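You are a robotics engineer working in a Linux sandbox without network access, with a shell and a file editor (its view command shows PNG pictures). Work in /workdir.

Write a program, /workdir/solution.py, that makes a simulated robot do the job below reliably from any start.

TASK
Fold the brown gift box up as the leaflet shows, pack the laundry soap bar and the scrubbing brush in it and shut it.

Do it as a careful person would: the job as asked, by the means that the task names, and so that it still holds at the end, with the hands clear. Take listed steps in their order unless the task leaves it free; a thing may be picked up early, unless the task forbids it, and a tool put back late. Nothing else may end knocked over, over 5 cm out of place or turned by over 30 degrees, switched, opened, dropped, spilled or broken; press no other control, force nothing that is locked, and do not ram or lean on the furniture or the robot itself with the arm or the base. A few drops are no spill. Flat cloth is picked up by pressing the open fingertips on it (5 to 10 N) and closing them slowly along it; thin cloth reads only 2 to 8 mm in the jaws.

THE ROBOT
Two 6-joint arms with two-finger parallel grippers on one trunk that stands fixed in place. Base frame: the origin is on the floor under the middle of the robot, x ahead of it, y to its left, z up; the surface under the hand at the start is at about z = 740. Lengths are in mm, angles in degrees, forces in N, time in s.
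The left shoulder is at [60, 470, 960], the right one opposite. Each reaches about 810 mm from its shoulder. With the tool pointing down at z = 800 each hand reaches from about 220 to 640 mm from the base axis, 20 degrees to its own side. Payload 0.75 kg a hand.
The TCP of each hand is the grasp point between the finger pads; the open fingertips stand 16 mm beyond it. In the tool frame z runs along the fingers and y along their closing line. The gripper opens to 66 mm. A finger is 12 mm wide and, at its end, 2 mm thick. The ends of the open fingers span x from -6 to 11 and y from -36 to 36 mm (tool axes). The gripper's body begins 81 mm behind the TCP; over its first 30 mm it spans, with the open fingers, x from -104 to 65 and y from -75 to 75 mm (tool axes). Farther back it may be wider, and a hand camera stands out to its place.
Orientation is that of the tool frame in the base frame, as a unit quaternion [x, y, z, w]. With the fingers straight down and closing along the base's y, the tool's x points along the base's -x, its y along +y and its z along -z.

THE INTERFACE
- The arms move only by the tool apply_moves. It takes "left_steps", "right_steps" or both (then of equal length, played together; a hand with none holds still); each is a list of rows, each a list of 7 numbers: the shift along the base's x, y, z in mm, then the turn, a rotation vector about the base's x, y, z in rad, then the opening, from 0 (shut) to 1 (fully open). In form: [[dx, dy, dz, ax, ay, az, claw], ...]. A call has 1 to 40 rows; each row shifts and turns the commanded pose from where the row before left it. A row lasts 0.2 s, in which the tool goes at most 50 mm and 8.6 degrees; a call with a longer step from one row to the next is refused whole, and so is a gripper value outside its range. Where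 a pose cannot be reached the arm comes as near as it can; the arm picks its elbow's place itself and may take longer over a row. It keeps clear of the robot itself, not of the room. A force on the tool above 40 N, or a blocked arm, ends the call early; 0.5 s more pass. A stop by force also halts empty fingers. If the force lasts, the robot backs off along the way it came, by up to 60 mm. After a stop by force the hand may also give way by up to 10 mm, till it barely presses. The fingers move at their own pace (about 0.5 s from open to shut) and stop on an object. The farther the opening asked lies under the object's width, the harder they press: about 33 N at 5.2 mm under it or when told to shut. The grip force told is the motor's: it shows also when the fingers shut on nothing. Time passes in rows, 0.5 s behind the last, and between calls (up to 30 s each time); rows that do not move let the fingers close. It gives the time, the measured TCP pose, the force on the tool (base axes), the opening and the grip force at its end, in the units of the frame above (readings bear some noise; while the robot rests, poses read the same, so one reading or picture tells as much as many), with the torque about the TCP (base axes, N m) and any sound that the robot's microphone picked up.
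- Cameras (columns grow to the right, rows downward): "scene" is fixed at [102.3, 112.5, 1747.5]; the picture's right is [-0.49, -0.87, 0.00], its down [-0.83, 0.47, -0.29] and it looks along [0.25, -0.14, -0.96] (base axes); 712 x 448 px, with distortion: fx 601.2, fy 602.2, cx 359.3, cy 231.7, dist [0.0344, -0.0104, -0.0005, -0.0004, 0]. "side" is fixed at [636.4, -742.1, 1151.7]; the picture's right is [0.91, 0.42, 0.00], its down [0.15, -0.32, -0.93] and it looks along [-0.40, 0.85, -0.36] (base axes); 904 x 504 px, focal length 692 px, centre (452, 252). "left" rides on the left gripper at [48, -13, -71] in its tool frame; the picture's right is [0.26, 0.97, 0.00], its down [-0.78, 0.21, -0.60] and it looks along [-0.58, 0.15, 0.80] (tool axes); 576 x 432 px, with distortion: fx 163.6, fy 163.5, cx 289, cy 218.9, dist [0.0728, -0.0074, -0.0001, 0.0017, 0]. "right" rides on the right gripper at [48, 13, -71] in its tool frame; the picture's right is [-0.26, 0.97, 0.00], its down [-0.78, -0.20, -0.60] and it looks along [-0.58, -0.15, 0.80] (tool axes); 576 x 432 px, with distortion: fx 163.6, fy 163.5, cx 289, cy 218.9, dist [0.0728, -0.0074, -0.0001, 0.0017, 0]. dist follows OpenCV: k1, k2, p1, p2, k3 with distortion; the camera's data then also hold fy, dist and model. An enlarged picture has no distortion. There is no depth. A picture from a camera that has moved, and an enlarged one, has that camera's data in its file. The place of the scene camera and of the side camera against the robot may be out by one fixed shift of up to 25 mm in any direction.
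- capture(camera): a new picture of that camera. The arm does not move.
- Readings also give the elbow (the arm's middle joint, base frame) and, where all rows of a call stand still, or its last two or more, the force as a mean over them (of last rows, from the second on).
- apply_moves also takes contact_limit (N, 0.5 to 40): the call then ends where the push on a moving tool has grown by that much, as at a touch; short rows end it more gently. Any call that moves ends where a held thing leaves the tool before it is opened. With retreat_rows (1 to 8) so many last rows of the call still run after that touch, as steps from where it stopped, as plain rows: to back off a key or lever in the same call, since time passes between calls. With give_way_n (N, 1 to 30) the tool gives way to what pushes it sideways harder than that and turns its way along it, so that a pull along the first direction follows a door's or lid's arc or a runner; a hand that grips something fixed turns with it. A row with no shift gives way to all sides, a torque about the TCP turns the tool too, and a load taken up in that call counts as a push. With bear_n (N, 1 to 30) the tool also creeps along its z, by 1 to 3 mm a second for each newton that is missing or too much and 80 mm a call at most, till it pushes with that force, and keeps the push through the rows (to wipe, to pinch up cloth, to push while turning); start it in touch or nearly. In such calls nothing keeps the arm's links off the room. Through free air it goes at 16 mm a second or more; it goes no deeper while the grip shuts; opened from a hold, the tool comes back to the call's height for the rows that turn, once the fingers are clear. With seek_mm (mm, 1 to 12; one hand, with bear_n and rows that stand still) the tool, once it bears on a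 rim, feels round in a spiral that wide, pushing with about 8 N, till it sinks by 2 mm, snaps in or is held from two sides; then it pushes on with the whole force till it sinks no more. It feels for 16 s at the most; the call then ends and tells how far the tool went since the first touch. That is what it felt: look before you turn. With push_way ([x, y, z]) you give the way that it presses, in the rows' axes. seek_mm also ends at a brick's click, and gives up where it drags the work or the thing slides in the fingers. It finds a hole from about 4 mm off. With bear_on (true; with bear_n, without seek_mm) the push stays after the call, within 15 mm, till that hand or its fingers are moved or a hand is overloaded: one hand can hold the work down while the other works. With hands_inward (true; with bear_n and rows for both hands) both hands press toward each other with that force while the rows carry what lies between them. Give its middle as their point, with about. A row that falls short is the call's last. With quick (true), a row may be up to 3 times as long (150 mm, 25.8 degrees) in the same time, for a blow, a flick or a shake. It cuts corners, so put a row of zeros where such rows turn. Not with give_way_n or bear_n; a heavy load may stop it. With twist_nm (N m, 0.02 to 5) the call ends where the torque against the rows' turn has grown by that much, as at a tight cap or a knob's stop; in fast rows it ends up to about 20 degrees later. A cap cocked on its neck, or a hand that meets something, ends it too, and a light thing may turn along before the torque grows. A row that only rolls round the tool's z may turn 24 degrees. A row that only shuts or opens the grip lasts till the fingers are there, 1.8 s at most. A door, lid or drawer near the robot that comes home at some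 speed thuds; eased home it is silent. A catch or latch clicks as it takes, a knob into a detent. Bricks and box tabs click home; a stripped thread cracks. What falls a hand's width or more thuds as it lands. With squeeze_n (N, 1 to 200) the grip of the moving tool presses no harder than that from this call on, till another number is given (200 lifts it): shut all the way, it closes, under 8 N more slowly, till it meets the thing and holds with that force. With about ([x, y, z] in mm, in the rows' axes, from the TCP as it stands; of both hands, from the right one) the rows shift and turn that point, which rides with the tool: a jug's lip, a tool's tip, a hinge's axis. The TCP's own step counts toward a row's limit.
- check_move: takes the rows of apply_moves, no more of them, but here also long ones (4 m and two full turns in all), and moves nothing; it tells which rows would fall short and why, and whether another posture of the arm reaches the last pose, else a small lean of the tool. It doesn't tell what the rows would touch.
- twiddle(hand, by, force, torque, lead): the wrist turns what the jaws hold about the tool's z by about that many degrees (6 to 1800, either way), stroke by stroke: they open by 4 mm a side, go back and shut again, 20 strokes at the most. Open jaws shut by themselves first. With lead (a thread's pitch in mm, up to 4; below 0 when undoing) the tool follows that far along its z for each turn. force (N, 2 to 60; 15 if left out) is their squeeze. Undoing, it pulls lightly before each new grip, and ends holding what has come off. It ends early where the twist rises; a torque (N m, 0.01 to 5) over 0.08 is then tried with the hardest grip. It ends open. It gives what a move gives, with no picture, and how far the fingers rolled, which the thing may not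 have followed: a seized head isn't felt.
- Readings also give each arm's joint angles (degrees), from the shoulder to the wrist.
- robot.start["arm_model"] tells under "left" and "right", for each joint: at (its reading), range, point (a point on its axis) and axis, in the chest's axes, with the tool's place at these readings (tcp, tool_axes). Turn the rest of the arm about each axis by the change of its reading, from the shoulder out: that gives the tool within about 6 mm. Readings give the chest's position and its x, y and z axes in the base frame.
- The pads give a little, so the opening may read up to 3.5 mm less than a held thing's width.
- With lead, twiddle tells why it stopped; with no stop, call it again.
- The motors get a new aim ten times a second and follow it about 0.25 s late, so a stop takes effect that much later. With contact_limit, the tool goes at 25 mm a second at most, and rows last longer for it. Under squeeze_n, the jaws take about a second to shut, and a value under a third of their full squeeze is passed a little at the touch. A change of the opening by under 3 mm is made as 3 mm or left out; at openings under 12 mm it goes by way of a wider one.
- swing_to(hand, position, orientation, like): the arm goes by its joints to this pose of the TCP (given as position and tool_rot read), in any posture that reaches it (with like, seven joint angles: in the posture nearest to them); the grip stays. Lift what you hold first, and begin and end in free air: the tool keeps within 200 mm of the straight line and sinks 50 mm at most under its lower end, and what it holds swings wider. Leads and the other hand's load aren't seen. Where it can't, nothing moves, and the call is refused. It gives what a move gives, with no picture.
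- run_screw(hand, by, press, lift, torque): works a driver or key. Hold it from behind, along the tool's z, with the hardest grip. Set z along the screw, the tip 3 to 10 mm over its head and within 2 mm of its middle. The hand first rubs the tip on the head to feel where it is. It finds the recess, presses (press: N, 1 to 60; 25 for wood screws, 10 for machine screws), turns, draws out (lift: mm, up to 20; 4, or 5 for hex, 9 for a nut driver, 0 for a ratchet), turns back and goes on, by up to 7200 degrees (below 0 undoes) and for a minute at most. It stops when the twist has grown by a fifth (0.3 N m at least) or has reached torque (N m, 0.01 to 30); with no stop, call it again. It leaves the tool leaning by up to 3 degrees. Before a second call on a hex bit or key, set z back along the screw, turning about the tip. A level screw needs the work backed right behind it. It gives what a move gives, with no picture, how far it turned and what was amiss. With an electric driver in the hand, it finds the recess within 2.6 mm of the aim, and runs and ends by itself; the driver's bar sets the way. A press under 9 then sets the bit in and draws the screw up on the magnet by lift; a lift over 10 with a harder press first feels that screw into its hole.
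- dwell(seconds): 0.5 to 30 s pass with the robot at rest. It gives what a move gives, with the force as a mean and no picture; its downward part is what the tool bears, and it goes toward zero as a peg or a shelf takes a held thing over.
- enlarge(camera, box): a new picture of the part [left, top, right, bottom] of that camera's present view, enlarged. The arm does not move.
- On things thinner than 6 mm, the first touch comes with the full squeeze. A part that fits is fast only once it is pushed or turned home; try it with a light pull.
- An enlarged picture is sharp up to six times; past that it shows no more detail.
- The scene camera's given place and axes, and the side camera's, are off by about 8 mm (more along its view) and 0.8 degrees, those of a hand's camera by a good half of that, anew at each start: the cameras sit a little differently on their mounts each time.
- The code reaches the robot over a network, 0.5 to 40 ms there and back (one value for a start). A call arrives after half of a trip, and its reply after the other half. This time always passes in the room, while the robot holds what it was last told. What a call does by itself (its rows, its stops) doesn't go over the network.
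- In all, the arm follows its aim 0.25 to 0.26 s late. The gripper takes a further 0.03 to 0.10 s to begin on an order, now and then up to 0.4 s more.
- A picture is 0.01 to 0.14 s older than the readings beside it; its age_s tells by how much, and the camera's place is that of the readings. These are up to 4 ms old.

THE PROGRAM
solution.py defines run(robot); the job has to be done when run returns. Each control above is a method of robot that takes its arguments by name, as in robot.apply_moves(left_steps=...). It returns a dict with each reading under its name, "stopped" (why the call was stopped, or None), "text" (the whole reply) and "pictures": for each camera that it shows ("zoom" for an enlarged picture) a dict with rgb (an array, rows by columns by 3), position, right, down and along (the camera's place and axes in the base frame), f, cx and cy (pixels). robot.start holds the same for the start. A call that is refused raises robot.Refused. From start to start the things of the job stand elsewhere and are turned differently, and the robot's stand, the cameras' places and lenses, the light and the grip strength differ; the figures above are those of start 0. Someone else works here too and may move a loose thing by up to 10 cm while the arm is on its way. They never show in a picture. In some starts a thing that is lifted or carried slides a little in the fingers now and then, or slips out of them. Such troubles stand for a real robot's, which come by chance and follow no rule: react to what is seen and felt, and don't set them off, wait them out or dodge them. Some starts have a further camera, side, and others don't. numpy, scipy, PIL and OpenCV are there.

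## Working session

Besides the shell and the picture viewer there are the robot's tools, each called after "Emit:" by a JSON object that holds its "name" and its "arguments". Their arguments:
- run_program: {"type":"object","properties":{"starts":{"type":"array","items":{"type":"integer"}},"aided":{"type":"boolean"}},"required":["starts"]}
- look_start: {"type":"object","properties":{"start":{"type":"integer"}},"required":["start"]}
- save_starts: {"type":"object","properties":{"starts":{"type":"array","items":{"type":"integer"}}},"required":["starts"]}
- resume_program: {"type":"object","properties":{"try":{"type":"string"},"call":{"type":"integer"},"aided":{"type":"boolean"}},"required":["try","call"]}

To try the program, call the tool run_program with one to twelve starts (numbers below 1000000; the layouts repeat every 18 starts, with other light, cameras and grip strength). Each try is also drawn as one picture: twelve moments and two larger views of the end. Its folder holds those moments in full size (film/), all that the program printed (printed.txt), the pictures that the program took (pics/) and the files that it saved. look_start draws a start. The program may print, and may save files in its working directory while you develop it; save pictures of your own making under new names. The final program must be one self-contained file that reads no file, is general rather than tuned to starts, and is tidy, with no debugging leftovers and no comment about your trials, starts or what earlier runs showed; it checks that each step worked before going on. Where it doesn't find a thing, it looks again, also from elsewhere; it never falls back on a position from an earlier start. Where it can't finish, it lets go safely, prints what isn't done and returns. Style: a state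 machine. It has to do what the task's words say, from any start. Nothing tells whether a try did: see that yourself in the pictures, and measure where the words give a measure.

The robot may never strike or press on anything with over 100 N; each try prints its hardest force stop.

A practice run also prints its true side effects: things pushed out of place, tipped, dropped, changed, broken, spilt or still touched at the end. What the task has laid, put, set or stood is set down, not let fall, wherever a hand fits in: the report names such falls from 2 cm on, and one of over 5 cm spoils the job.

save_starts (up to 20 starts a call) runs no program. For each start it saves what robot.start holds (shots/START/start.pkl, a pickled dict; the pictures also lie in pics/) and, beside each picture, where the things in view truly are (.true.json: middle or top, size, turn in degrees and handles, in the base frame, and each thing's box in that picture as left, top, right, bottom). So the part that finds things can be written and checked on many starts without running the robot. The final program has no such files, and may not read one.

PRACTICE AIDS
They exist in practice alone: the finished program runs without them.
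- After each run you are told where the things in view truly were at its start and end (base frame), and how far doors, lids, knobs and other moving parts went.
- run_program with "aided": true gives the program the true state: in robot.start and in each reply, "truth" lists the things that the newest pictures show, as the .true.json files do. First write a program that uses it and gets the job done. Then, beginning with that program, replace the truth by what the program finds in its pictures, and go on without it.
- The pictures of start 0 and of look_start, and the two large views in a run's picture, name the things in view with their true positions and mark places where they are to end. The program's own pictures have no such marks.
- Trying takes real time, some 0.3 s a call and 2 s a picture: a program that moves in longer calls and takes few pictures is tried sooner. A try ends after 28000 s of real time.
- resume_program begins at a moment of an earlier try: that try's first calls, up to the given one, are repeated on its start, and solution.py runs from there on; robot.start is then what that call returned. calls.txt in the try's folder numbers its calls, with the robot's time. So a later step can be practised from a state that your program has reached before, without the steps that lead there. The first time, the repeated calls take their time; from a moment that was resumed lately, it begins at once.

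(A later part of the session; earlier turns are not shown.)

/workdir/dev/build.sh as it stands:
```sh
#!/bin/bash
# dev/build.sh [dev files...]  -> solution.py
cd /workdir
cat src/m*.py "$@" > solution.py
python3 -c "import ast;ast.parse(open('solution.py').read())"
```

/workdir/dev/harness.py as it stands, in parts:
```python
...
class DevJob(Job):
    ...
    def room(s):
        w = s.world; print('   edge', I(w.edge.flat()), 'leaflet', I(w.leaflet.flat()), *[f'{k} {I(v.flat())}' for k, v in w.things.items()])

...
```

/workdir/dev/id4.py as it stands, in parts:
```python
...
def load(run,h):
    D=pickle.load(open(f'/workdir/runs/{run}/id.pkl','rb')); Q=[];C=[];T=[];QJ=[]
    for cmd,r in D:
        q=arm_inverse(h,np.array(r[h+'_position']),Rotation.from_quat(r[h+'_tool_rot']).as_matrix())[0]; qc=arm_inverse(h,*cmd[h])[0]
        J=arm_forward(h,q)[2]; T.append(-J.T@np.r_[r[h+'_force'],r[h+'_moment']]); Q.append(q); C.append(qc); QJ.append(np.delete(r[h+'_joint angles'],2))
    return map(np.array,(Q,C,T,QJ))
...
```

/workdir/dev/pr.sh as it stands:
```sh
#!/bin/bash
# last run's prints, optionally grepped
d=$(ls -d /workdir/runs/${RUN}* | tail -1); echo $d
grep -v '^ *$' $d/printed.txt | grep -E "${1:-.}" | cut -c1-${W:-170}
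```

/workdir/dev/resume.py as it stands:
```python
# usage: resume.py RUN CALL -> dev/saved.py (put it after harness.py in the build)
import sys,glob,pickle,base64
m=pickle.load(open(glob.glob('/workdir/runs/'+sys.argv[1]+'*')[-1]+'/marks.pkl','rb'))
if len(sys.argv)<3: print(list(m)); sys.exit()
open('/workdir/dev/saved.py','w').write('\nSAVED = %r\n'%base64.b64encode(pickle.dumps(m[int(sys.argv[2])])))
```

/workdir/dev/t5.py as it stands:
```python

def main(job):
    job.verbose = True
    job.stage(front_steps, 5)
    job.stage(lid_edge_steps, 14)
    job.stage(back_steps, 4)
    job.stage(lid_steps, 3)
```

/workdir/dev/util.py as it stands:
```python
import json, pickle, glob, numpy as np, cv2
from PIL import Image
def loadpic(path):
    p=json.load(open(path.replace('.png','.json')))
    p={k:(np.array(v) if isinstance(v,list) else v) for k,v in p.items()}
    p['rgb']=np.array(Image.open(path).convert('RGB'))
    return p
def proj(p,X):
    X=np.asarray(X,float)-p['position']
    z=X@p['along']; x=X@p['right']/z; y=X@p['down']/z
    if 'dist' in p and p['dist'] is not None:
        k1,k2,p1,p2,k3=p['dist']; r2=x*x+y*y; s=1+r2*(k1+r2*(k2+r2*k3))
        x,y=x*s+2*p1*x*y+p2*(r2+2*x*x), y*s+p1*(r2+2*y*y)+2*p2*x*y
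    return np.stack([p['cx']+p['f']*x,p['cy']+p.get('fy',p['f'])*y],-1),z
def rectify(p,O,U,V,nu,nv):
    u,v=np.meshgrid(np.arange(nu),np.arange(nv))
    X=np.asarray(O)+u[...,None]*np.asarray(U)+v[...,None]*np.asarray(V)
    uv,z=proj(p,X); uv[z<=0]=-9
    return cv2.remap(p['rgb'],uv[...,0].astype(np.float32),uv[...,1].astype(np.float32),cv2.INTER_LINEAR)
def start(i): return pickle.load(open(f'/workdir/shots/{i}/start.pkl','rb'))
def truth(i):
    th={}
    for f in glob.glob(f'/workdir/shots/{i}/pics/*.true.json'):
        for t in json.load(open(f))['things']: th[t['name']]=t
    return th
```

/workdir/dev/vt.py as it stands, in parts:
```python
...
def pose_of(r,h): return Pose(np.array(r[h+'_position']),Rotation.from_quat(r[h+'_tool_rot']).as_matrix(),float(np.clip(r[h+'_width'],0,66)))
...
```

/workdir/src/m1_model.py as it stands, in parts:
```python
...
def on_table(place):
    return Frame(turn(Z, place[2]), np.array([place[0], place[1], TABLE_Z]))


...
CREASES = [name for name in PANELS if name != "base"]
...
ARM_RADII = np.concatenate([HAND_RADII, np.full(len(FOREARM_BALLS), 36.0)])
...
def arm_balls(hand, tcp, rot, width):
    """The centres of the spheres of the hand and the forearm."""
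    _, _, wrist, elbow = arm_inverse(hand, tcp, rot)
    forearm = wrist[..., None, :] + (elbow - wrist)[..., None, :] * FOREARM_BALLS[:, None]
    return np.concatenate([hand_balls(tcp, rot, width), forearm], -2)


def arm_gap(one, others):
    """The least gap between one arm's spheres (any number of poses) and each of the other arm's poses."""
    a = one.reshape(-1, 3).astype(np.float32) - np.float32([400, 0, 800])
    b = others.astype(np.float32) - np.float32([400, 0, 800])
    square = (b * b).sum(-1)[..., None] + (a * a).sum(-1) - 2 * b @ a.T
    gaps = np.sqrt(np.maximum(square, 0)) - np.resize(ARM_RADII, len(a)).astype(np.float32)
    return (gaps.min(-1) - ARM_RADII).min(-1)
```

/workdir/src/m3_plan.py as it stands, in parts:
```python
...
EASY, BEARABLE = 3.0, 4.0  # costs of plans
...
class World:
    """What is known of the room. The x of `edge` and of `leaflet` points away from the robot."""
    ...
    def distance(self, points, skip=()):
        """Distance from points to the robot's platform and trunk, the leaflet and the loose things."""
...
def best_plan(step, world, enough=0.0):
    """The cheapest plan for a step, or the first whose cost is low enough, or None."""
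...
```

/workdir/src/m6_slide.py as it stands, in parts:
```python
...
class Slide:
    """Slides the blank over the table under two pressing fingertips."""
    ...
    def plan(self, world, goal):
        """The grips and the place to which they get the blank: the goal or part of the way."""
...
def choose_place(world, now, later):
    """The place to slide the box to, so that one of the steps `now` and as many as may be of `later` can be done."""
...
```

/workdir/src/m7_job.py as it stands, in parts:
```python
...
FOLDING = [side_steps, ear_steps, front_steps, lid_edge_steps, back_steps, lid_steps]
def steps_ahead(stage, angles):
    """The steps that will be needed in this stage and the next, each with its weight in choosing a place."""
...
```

```bash
cd /workdir/dev && cat > dry.py <<'EOF'
# usage: dry.py [layouts] : the planner's whole sequence, offline
from vt import *
I=lambda v:','.join(f'{x:.0f}' for x in v)
ROOMS=pickle.load(open('/workdir/dev/rooms.pkl','rb'))
ROOMS[13]['edge']=np.array([125,125,44.]); ROOMS[5]['edge']=np.array([290,0,0.])
def world_of(i):
    r=ROOMS[i]; return World(on_table(r['box']),on_table(r['edge']),on_table(r['leaflet']),{k:on_table(v) for k,v in r['things'].items()},{**{k:0.0 for k in CREASES},'tabs':0,'soap bar':0,'brush':0})
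def dry(w,stages=FOLDING):
    out=[]
    for stage in stages:
        for n in range(14):
            steps=stage(w.angles)
            if not steps: break
            plans=[(p,s) for s in steps if (p:=best_plan(s,w)) and p.cost<BEARABLE]
            if plans:
                p,s=min(plans,key=lambda x:x[0].cost); w.angles={**w.angles,**s.result}; out.append(f"{type(s).__name__[0]}{''.join(x[0] for x in s.name.split())}{p.cost:.0f}")
            else:
                t=time.time()
                try:
                    goal=choose_place(w,steps,steps_ahead(stage,w.angles)); g,to=Slide(w.angles).plan(w,goal)
                except Exception as e: return ' '.join(out)+f' FAIL {steps[0].name}: {e}'
                w.box=on_table(to); out.append(f"[{I(goal)}{'' if np.allclose(to[:2],goal[:2]) else ' got '+I(to)} {time.time()-t:.0f}s]")
    return ' '.join(out)
if __name__=='__main__':
    for i in map(int,sys.argv[1:]): print(i,I(ROOMS[i]['box']),dry(world_of(i)),flush=True)
EOF
export OMP_NUM_THREADS=1 OPENBLAS_NUM_THREADS=1; (timeout 560 python3 dry.py 0 1 2 3 4 5 6 7 8 > /tmp/d1.txt 2>&1 & timeout 560 python3 dry.py 9 10 11 12 13 14 15 16 17 > /tmp/d2.txt 2>&1; wait); cat /tmp/d1.txt /tmp/d2.txt
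```

```text
0 335,76,-25 Nrs1 Frs2 [390,90,72 27s] Nls1 Fls1 Tlbe3 Trbe3 Trfe3 Srs1 Tlfe3 Sls0 [367,30,351 23s] Niw0 Rfw1 Riw2 Nlf0 Nllw2 Nrlw2 [480,-90,27 36s] Frlw1 Flf2 [480,-90,9 19s] Fllw3 [300,60,0 6s] Rbw2 Sl2
1 353,105,32 Nrs0 Frs1 [345,120,54 18s] Nls0 Fls2 Tlfe3 Trbe3 Trfe4 Srs0 [413,90,81 15s] Tlbe3 Sls0 [322,180,0 got 352,150,27 4s] [322,180,0 5s] Niw1 Rfw1 FAIL inner wall: no hold from which to slide the box
2 441,229,59 Nls0 Nrs0 FAIL left side: no hold from which to slide the box
3 429,33,-4 Nls0 [390,60,72 36s] Nrs0 Frs0 Fls1 Tlbe3 Trbe2 Tlfe3 Sls0 [345,0,342 30s] Trfe2 Srs1 Niw0 Rfw1 Riw1 Nlf0 Nllw1 Nrlw3 [547,-90,36 41s] Fllw0 Frlw2 Flf3 [300,60,0 got 382,10,12 6s] Rbw2 FAIL lid: no hold from which to slide the box
4 490,21,4 [435,60,45 29s] Nrs0 Frs1 Nls2 Fls2 Tlfe2 Trbe2 Tlbe4 Sls0 [435,60,144 9s] [435,60,144 8s] Trfe2 Srs1 Niw1 Rfw1 FAIL inner wall: no hold from which to slide the box
9 405,123,78 Nrs0 Frs1 Nls1 Fls2 Tlbe3 Trfe4 [323,90,45 23s] Tlfe2 Sls1 Trbe3 Srs0 Niw2 Rfw1 Riw3 [547,120,135 got 379,98,68 17s] [525,90,135 got 476,92,112 18s] Nrlw2 Frlw3 [413,330,144 got 434,251,134 20s] Nllw2 Fllw1 [412,330,153 14s] Nlf0 Flf3 FAIL back wall: no hold from which to slide the box
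10 368,22,-15 Nrs2 Frs2 Nls3 [390,60,72 36s] Fls1 Tlbe3 Trbe2 Tlfe3 Sls0 [345,0,342 38s] Trfe2 Srs1 Niw0 Rfw1 Riw1 Nlf0 Nllw1 Nrlw3 [323,-210,324 50s] Fllw1 Flf2 Frlw3 [345,0,324 8s] Rbw2 Sl2
11 323,115,-170 Nls0 Fls1 [300,120,234 17s] Nrs0 Frs1 Trbe2 Tlfe2 [368,30,135 26s] Trfe2 Srs1 Tlbe3 Sls0 Niw0 Rfw0 Riw3 Nllw1 [502,120,153 37s] Nlf0 Nrlw1 Frlw1 Fllw3 Flf3 [323,60,225 5s] Rbw2 Sl3
```

```bash
cd /workdir
python3 dev/resume.py 055 442 && dev/build.sh dev/harness.py dev/saved.py dev/t5.py && echo ok
```

```text
ok
```

Emit:
{"name": "resume_program", "arguments": {"try": "055_start15", "call": 442, "aided": true}}

```text
start 15: the program ran to its end; ended at 1057 s after 354 calls; force stops 0; side effects: none; picture: runs/056_start15/film.png
truly, at the start (base frame, mm): brown gift box middle [398.0, 58.0, 741.0], turned 38.0 degrees; laundry soap bar middle [357.0, -330.0, 754.0], turned 12.0 degrees; brown gift box inside top [397.0, 60.0, 743.0], turned 38.0 degrees; scrubbing brush middle [336.0, -225.0, 755.0], turned 8.0 degrees; brown gift box back wall middle [333.0, 141.0, 741.0], turned to -0.0 degrees (shut 90.0, open 0.0); brown gift box left back ear middle [240.0, 65.0, 741.0], turned to 0.0 degrees (shut 90.0, open 0.0); brown gift box left side middle [303.0, -16.0, 741.0], turned to 0.0 degrees (shut 90.0, open 0.0); brown gift box lid middle [271.0, 220.0, 741.0], turned to -0.0 degrees (shut 90.0, open 0.0); brown gift box right back ear middle [429.0, 213.0, 741.0], turned to 0.0 degrees (shut 90.0, open 0.0); brown gift box right side middle [493.0, 133.0, 741.0], turned to -0.0 degrees (shut 90.0, open 0.0); brown gift box left lid wing middle [184.0, 156.0, 741.0], turned to 0.0 degrees (shut 90.0, open 0.0); brown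 gift box left front ear middle [367.0, -96.0, 741.0], turned to -0.0 degrees (shut 90.0, open 0.0); brown gift box front wall middle [463.0, -24.0, 741.0], turned to -0.0 degrees (shut 90.0, open 0.0); brown gift box right lid wing middle [355.0, 290.0, 741.0], turned to 0.0 degrees (shut 90.0, open 0.0); brown gift box wall top middle [483.0, -50.0, 741.0], turned to -0.0 degrees (shut 90.0, open 0.0); brown gift box right front ear middle [556.0, 52.0, 741.0], turned to -0.0 degrees (shut 90.0, open 0.0)
truly, at the end (base frame, mm): brown gift box middle [368.0, 33.0, 741.0], turned 11.0 degrees; laundry soap bar middle [357.0, -330.0, 754.0], turned 12.0 degrees; brown gift box inside top [368.0, 35.0, 743.0], turned 11.0 degrees; scrubbing brush middle [336.0, -225.0, 755.0], turned 8.0 degrees; brown gift box left front ear middle [321.0, -51.0, 770.0], turned to 89.6 degrees (shut 90.0, open 0.0); brown gift box left side middle [278.0, 16.0, 770.0], turned to 89.2 degrees (shut 90.0, open 0.0); brown gift box wall top middle [383.0, -39.0, 799.0], turned to 90.4 degrees (shut 90.0, open 0.0); brown gift box lid flap middle [318.0, 294.0, 828.0], turned to 74.6 degrees (shut 90.0, open 0.0); brown gift box left lid wing middle [248.0, 209.0, 803.0], turned to 96.3 degrees (shut 90.0, open 0.0); brown gift box inner wall middle [382.0, -35.0, 770.0], turned to 88.8 degrees (shut 90.0, open 0.0); brown gift box front wall middle [383.0, -42.0, 770.0], turned to 89.5 degrees (shut 90.0, open 0.0); brown gift box lid middle [330.0, 228.0, 782.0], turned to -1.0 degrees (shut 90.0, open 0.0); brown gift box left back ear middle [293.0, 93.0, 770.0], turned to 90.7 degrees (shut 90.0, open 0.0); brown gift box right lid wing middle [414.0, 241.0, 803.0], turned to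 95.7 degrees (shut 90.0, open 0.0); brown gift box right front ear middle [444.0, -27.0, 770.0], turned to 89.6 degrees (shut 90.0, open 0.0); brown gift box back wall middle [349.0, 135.0, 751.0], turned to 18.8 degrees (shut 90.0, open 0.0)
truly, parts that move: brown gift box back wall turns from 90 (shut) to 0 (open) degrees: -0 at the start, -1.5 to 66 on the way, 18.8 at the end; brown gift box left back ear turns from 90 (shut) to 0 (open) degrees: 0 at the start, 0 to 91.5 on the way, 90.7 at the end; brown gift box left side turns from 90 (shut) to 0 (open) degrees: 0 at the start, 0 to 89.2 on the way, 89.2 at the end; brown gift box lid turns from 90 (shut) to 0 (open) degrees: -0 at the start, -1.8 to 12.2 on the way, -1 at the end; brown gift box right back ear turns from 90 (shut) to 0 (open) degrees: 0 at the start, 0 to 97.5 on the way, 96.8 at the end; brown gift box right side turns from 90 (shut) to 0 (open) degrees: -0 at the start, -0 to 89.2 on the way, 89.2 at the end; brown gift box left lid wing turns from 90 (shut) to 0 (open) degrees: 0 at the start, 0 to 172 on the way, 96.3 at the end; brown gift box left front ear turns from 90 (shut) to 0 (open) degrees: -0 at the start, -0 to 97.9 on the way, 89.6 at the end
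```

```bash
cd /workdir && W=150 dev/pr.sh | grep -v -E "level out|glance|bent" | head -120
```

```text
/workdir/runs/056_start15
   NOTE taken
== Nick lid flap left cost 0.0 z 0,-1,-10 tip 0,302,3
   pinched 55.4 tip 2,324,1 F 2,-3,-29 A -1,0,1 t=571 #454 (378,37,-20) 
   done t=585 #466 (377,37,-20) fw=90 wt=90 iw=89 lf=14? ls=89 lfe=90 lbe=91 rs=89 rfe=90 rbe=97 | err -3,-3,0 wt-35 iw+37 lfe+5
== Nick left lid wing left cost 1.3 z 1,2,-10 tip -112,209,3
   pinched 55.0 tip -137,209,1 F 2,-0,-20 A -3,-2,-2 t=605 #480 (377,37,-20) 
   done t=619 #492 (377,37,-20) fw=90 wt=90 iw=89 lf=14? ls=89 lfe=90 lbe=91 llw=12 rs=89 rfe=90 rbe=97 | err -3,-4,0 wt-36 iw+38 lfe+5 llw-3 rfe+4
== Slide 525,-120,36 cpu 50
   done t=682 #525 (514,-118,27) fw=90 wt=90 iw=89 lf=14 ls=89 lfe=90 lbe=91 llw=12 rs=89? rfe=90? rbe=97 | err -2,-3,0 wt-35 iw+38 lfe-8 rfe+4
== Fold left lid wing right cost 1.1 z 3,2,-9 tip -138,209,8 anchor 72,245,3 -2,-1,-10
   lag [ 0. -3. -4.] tip -130,213,8 F 12,2,2 A -6,1,-19 t=698 #538 (513,-118,26) llw=17
   lag [ 1. -3. -2.] tip -128,213,15 F 10,1,2 A -6,2,-20 t=699 #539 (512,-118,26) llw=25
   lag [ 5. -1.  2.] tip -122,213,25 F 11,1,0 A -5,2,-19 t=700 #540 (512,-118,26) llw=39
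   lag [-4. -2. -3.] tip -97,210,39 F 9,1,-1 A -5,2,-19 t=701 #541 (515,-117,26) llw=74
   lag [-2.  1. -1.] tip -87,209,41 F 9,2,-2 A -5,1,-18 t=702 #542 (516,-117,27) llw=88
   lag [-3.  4.  4.] tip -74,205,33 F 7,2,-3 A -5,2,-19 t=703 #543 (517,-117,27) llw=110
   lag [-2.  4.  4.] tip -63,205,27 F 8,3,-4 A -5,2,-18 t=704 #544 (517,-117,27) llw=132
   lag [-2.  4.  4.] tip -54,206,16 F 7,4,-4 A -4,1,-19 t=705 #545 (517,-117,27) llw=156
   press tip -57,203,6 F 1,-2,-7 A -5,2,-20 t=705 #546 (517,-117,27) llw=172
   press tip -58,202,6 F 2,-1,-17 A -4,2,-17 t=706 #547 (517,-117,27) 
   press tip -58,202,6 F 0,-2,-20 A -6,2,-18 t=707 #548 (517,-117,27) 
   press tip -58,202,6 F 2,-0,-24 A -5,2,-18 t=708 #549 (517,-117,27) 
   done t=716 #555 (518,-118,27) fw=90 wt=90 iw=89 lf=14 ls=89 lfe=90 lbe=91 llw=96 rs=89? rfe=90? rbe=97 | err -1,-3,-0 wt-34 iw+38 lfe-7 rfe+4
== Nick right lid wing left cost 1.6 z -1,-2,-10 tip 112,236,3
   pinched 58.1 tip 135,235,2 F -3,-3,-32 A -1,-2,2 t=732 #566 (518,-118,27) 
   done t=741 #575 (521,-120,26) fw=90 wt=90 iw=89 lf=14 ls=89 lfe=90 lbe=91 llw=96 rs=89? rfe=90? rbe=97 | err -2,-4,-0 wt-36 iw+40 lfe-8 rfe+4
== Nick right lid wing left cost 1.8 z -1,-2,-10 tip 112,236,3
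   pinched 56.6 tip 136,236,1 F -2,-6,-34 A -1,-0,3 t=758 #587 (521,-120,26) 
   done t=768 #597 (525,-122,25) fw=90 wt=90 iw=89 lf=14 ls=89 lfe=90 lbe=91 llw=96 rs=89? rfe=90? rbe=97 rlw=1.7 | err -1,-4,-0 wt-37 iw+41 lfe-8 rfe
== Fold lid flap left cost 2.0 z -3,-4,-8 tip 42,327,10 anchor 0,207,3 4,2,-9
   lag [-5.  6. -8.] tip 42,311,12 F -0,-5,2 A 0,3,-22 t=784 #610 (526,-119,25) lf=34
   lag [-2.  4. -1.] tip 40,310,15 F -2,-1,6 A 1,4,-23 t=785 #611 (526,-119,25) lf=37
   lag [2. 1. 3.] tip 38,305,25 F -2,-1,7 A 1,3,-24 t=786 #612 (526,-119,25) lf=50
   lag [ 3. -1.  2.] tip 37,293,34 F 4,-6,2 A 2,4,-23 t=786 #613 (526,-119,25) lf=68
   lag [3. 0. 1.] tip 37,279,38 F 5,-9,-1 A 1,3,-22 t=787 #614 (526,-119,25) lf=89
   lag [3. 1. 1.] tip 37,265,36 F 5,-8,-3 A -0,1,-21 t=788 #615 (526,-119,25) lf=112
   lag [3. 1. 1.] tip 37,253,29 F 5,-7,-4 A 1,3,-21 t=789 #616 (526,-119,25) lf=135
   lag [ 3. -0.  3.] tip 38,246,17 F 4,-5,-5 A -0,2,-21 t=790 #617 (526,-119,25) lf=158
   press tip 36,248,9 F 1,-2,-6 A 0,3,-22 t=791 #618 (526,-119,25) lf=172
   press tip 36,247,8 F -3,-0,-17 A -2,3,-21 t=792 #619 (526,-119,25) 
   press tip 36,247,8 F 1,-4,-20 A -2,2,-20 t=792 #620 (526,-119,25) 
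   press tip 36,247,8 F 1,-4,-20 A -2,2,-20 t=792 #620 (526,-119,25) 
   done t=802 #626 (526,-118,25) fw=90 wt=90 iw=89 lf=94 ls=89 lfe=90 lbe=91 llw=96 rs=89? rfe=90? rbe=97 rlw=1.7 | err -0,-4,-1 wt-41 iw+43 lfe-8 rfe
== Nick right lid wing left cost 2.6 z -1,-2,-10 tip 112,223,3
   pinched 53.8 tip 136,222,1 F -3,-2,-31 A -2,-0,1 t=819 #639 (527,-118,24) 
   done t=832 #651 (526,-119,25) fw=90 wt=90 iw=89 lf=94 ls=89 lfe=90 lbe=91 llw=96 rs=89? rfe=90? rbe=97 rlw=13 | err -1,-4,-0 wt-44 iw+44 lfe-8 rfe+
== Slide 525,-120,36 cpu 84
   done t=881 #673 (532,-119,35) fw=90 wt=90 iw=89 lf=94 ls=89 lfe=90 lbe=91 llw=96 rs=89? rfe=90? rbe=97 rlw=13 | err -0,-5,0 wt-44 iw+48 lfe-7 rfe+4
== Fold right lid wing left cost 1.5 z -4,-3,-8 tip 135,212,11 anchor -25,185,3 2,4,-9
   lag [-1.  2. -3.] tip 128,208,11 F -6,-3,3 A 4,2,-25 t=898 #686 (533,-118,35) rlw=25
   lag [ 3.  4. -2.] tip 119,208,18 F -11,9,3 A 5,2,-24 t=899 #687 (533,-118,35) rlw=40
   lag [3. 3. 3.] tip 108,209,27 F -8,9,3 A 4,3,-24 t=900 #688 (533,-118,35) rlw=57
   lag [5. 3. 3.] tip 94,210,33 F -7,11,4 A 4,3,-24 t=900 #689 (533,-117,35) rlw=80
   lag [ 1. -2.  4.] tip 88,212,35 F -8,9,5 A 3,3,-23 t=901 #690 (533,-117,35) rlw=91
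   lag [-1. -4.  2.] tip 78,212,35 F -8,9,4 A 5,3,-24 t=902 #691 (533,-117,35) rlw=108
   lag [-1. -3.  1.] tip 66,212,29 F -4,-1,-4 A 4,2,-23 t=903 #692 (533,-117,35) rlw=131
   lag [-1. -3.  2.] tip 58,212,18 F -2,1,-4 A 4,2,-24 t=904 #693 (533,-117,35) rlw=153
   press tip 54,214,11 F -2,2,-4 A 4,3,-24 t=905 #694 (533,-117,35) rlw=168
   press tip 52,215,9 F -4,1,-16 A 4,3,-22 t=906 #695 (533,-117,35) rlw=172
   press tip 53,215,9 F -3,-0,-18 A 4,2,-22 t=906 #696 (533,-117,35) 
   press tip 53,215,9 F -5,3,-22 A 3,2,-21 t=907 #697 (533,-117,35) 
   done t=917 #703 (534,-117,35) fw=90 wt=90 iw=89 lf=94 ls=89 lfe=90 lbe=91 llw=96 rs=89? rfe=90? rbe=97 rlw=96 | err -0,-4,-0 wt-45 iw+49 lfe-7 rfe+
== Slide 300,60,0 cpu 96
   NOTE right hand out of reach, approached as far as the arm can: row 3 (row 3: the arm would meet the robot's body; short by 4.0 mm and 0.0 degrees)
   NOTE right hand out of reach, approached as far as the arm can: row 1 (row 1: the arm would meet the robot's body; short by 7.0 mm and 1.0 degrees)
   NOTE right hand out of reach, approached as far as the arm can: row 1 (row 1: the arm would meet the robot's body; short by 21.0 mm and 2.0 degrees
   done t=966 #738 (362,21,10) fw=90 wt=90 iw=89 lf=78 ls=89 lfe=90 lbe=91 llw=96 rs=89? rfe=90 rbe=97? rlw=96 | err -4,-3,0 wt-43 iw+50 lf+3 lfe-7 rf
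== RaiseBack back wall left cost 2.6 z 0,-1,-10 tip -40,280,25 anchor 0,25,3 0,5,-9
   gripped 2.3 tip -38,279,28 F -1,-2,-1 A 0,0,-21 t=982 #749 (364,25,10) lf=85
   raised 2.3 tip -39,141,204 F 3,-10,-2 A -1,1,-21 t=986 #750 (364,25,10) bw=57 l=12 lf=58
   raised 2.0 tip -39,200,168 F -4,6,-0 A 2,3,-23 t=987 #751 (364,25,10) bw=42 l=6.4 lf=74
   done t=996 #757 (365,26,11) fw=90 wt=90 iw=89 bw=12? l=-1.7 lf=77 ls=89 lfe=90 lbe=91 llw=96 rs=89 rfe=90 rbe=97? rlw=96 | err -3,-2,-1 wt-43 iw+50
== RaiseBack back wall left cost 2.3 z 2,-1,-10 tip -40,276,54 anchor 0,25,3 0,5,-9
   gripped 2.0 tip -37,273,57 F -3,4,0 A 2,1,-22 t=1013 #770 (367,29,11) lf=75
   raised 2.0 tip -38,140,200 F 1,-6,6 A 3,0,-22 t=1017 #771 (367,29,11) bw=64 l=6.6 lf=55
   raised 2.0 tip -38,199,166 F -6,10,6 A 3,1,-22 t=1019 #772 (367,29,11) bw=46 l=4.2 lf=70
   done t=1027 #778 (367,30,11) fw=90 wt=90 iw=89 bw=16? l=-1.2 lf=75 ls=89 lfe=90 lbe=91 llw=96 rs=89 rfe=90 rbe=97? rlw=96 | err -4,-2,-0 wt-41 iw+5
== RaiseBack back wall left cost 2.2 z 2,-0,-10 tip -40,272,71 anchor 0,25,3 0,5,-9
   gripped 2.0 tip -39,271,71 F -0,3,0 A 1,-0,-21 t=1042 #788 (368,33,11) lf=72
   raised 2.0 tip -39,137,202 F 2,-6,5 A 0,0,-24 t=1046 #789 (368,33,11) bw=66 l=6.0 lf=53
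   raised 2.0 tip -40,195,170 F -4,7,3 A 1,0,-23 t=1048 #790 (368,33,11) bw=48 l=4.6 lf=68
   done t=1056 #796 (368,33,11) fw=90 wt=90 iw=89 bw=19 l=-1.0 lf=75 ls=89 lfe=90 lbe=91 llw=96 rs=89? rfe=90 rbe=97? rlw=96 | err -3,-1,-0 wt-40 iw+5
Traceback (most recent call last):
  File "solution.py", line 2166, in run
    try: main(job)
         ~~~~^^^^^
  File "solution.py", line 2179, in main
    job.stage(back_steps, 4)
    ~~~~~~~~~^^^^^^^^^^^^^^^
  File "solution.py", line 2158, in stage
    raise Trouble('too many steps')
<run_path>.Trouble: too many steps
END t=1056 #796 (368,33,11) fw=90 wt=90 iw=89 bw=19 l=-1.0 lf=75 ls=89 lfe=90 lbe=91 llw=96 rs=89? rfe=90 rbe=97? rlw=96
```

```bash
cd /workdir
RUN=056 W=150 dev/pr.sh | awk '/Nick right lid wing/{f=1} /== (Fold|Slide)/{f=0} f' | head -60; cd dev; python3 - <<'EOF'
from vt import *
d=sorted(glob.glob('/workdir/runs/056*'))[-1]; log=pickle.load(open(d+'/log.pkl','rb'))
for n,(aim,r) in enumerate(log):
    if 'meet' in r.get('text',''):
        p=pose_of(r,'right'); b=arm_balls('right',p.tcp,p.rot,0); w=World(None,None,on_table([900,0,0]),{},{}); room=w.distance(b)-ARM_RADII
        l=pose_of(r,'left')
        print(n,p.tcp,p.rot[:,2]*10,p.rot[:,0]*10,r['right_joint angles'],room.min(),room.argmin(),b[room.argmin()],'gap',arm_gap(b,arm_balls('left',l.tcp,l.rot,0)[None]), l.tcp)
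EOF
```

```text
== Nick right lid wing left cost 1.6 z -1,-2,-10 tip 112,236,3
   glance err -2,-4,-0 wt-34 iw+39 lfe-7 rfe+4
   level out 741.56 bal 1.00 tip 142,234,2 F -0,2,-19 A -1,1,2 t=723 #560 (518,-118,27) 
   level out 741.16 bal 0.86 tip 142,234,1 F -1,4,-27 A -1,1,3 t=724 #561 (518,-118,27) 
   level out 741.30 bal 0.85 tip 142,234,1 F -2,3,-28 A -1,0,2 t=725 #562 (518,-118,27) 
   level out 741.09 bal 0.78 tip 142,234,1 F -3,3,-26 A -1,-0,2 t=726 #563 (518,-118,27) 
   level out 741.27 bal -1.00 tip 143,235,1 F -4,5,-26 A 0,-1,2 t=726 #564 (518,-118,27) 
   pinched 58.1 tip 135,235,2 F -3,-3,-32 A -1,-2,2 t=732 #566 (518,-118,27) 
   bent 57.7 tip 135,235,8 F -4,1,-26 A -0,-1,2 t=734 #567 (518,-118,27) rlw=7.5
   bent 13.7 tip 94,232,6 F 3,-5,-26 A -1,0,3 t=736 #568 (520,-120,26) rlw=0.2
   done t=741 #575 (521,-120,26) fw=90 wt=90 iw=89 lf=14 ls=89 lfe=90 lbe=91 llw=96 rs=89? rfe=90? rbe=97 | err -2,-4,-0 wt-36 iw+40 lfe-8 rfe+4
== Nick right lid wing left cost 1.8 z -1,-2,-10 tip 112,236,3
   glance err -2,-3,-0 wt-35 iw+40 lfe-8 rfe+4
   level out 741.21 bal 0.91 tip 144,236,1 F -2,1,-22 A -1,-1,2 t=749 #581 (521,-120,26) 
   level out 740.95 bal 0.95 tip 144,236,1 F -3,5,-23 A -2,-0,4 t=749 #582 (521,-120,26) 
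   level out 740.94 bal 0.90 tip 144,235,1 F -2,4,-28 A -1,-0,2 t=750 #583 (521,-120,26) 
   level out 740.73 bal 0.60 tip 144,236,1 F -4,4,-28 A -0,0,2 t=751 #584 (521,-120,26) 
   level out 740.78 bal -0.97 tip 144,236,1 F -5,5,-29 A -1,-1,2 t=752 #585 (521,-120,26) 
   pinched 56.6 tip 136,236,1 F -2,-6,-34 A -1,-0,3 t=758 #587 (521,-120,26) 
   bent 56.2 tip 135,236,7 F -3,-1,-26 A -0,0,2 t=759 #588 (521,-120,26) rlw=7.0
   bent 55.8 tip 134,236,14 F -2,-5,-27 A -1,-0,2 t=760 #589 (521,-120,26) rlw=16
   bent 0.0 tip 85,233,4 F 2,-2,-18 A -1,-0,2 t=762 #590 (525,-122,25) rlw=1.7
   done t=768 #597 (525,-122,25) fw=90 wt=90 iw=89 lf=14 ls=89 lfe=90 lbe=91 llw=96 rs=89? rfe=90? rbe=97 rlw=1.7 | err -1,-4,-0 wt-37 iw+41 lfe-8 rfe
== Nick right lid wing left cost 2.6 z -1,-2,-10 tip 112,223,3
   glance err -1,-3,-1 wt-41 iw+43 lfe-8 rfe+4
   level out 741.24 bal 1.00 tip 147,221,1 F 2,-2,-20 A -1,0,1 t=810 #633 (526,-118,25) 
   level out 740.97 bal 0.90 tip 147,221,1 F -3,5,-27 A -1,1,2 t=811 #634 (526,-118,25) 
   level out 740.82 bal 0.91 tip 146,221,1 F -3,4,-27 A -2,-0,1 t=811 #635 (526,-118,25) 
   level out 740.88 bal -0.38 tip 146,221,1 F -5,6,-28 A -2,-0,2 t=812 #636 (526,-118,25) 
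   level out 740.84 bal -1.00 tip 147,222,1 F -6,6,-25 A -2,-0,3 t=813 #637 (526,-118,25) 
   pinched 53.8 tip 136,222,1 F -3,-2,-31 A -2,-0,1 t=819 #639 (527,-118,24) 
   bent 53.4 tip 135,222,7 F -4,-1,-29 A -3,-0,2 t=820 #640 (527,-118,24) rlw=8.3
   bent 53.0 tip 134,222,13 F -2,-2,-26 A -1,-0,2 t=821 #641 (527,-118,24) rlw=16
   bent 52.6 tip 132,222,19 F -1,-3,-28 A -1,0,2 t=822 #642 (527,-118,24) rlw=24
   bent 51.9 tip 128,222,25 F 1,-8,-29 A -1,1,2 t=824 #643 (527,-118,24) rlw=32
   bent 45.6 tip 126,222,28 F -2,-3,-20 A -1,0,2 t=826 #644 (527,-118,25) rlw=35
   done t=832 #651 (526,-119,25) fw=90 wt=90 iw=89 lf=94 ls=89 lfe=90 lbe=91 llw=96 rs=89? rfe=90? rbe=97 rlw=13 | err -1,-4,-0 wt-44 iw+44 lfe-8 rfe+
288 [311.8  19.6 759.9] [ 2.4  0.6 -9.7] [ -0.2 -10.   -0.7] [67.0, 48.8, 0.0, 73.3, -15.4, 50.1, -12.3] 38.98538156239039 19 [229.    7.9 829.2] gap [95.7] [357.6 297.8 759.5]
289 [306.5  22.7 759.8] [ 2.4  0.6 -9.7] [ -0.2 -10.   -0.7] [67.6, 48.9, 0.0, 73.2, -15.3, 50.2, -11.9] 33.74218800753587 19 [223.7  10.3 829. ] gap [97.7] [355.8 301.2 759.3]
290 [305.8  23.1 759.9] [ 2.4  0.6 -9.7] [ -0.2 -10.   -0.7] [67.7, 48.9, 0.0, 73.2, -15.3, 50.1, -11.7] 33.01574836985037 19 [223.   10.7 829.1] gap [98.] [355.6 301.6 759. ]
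```

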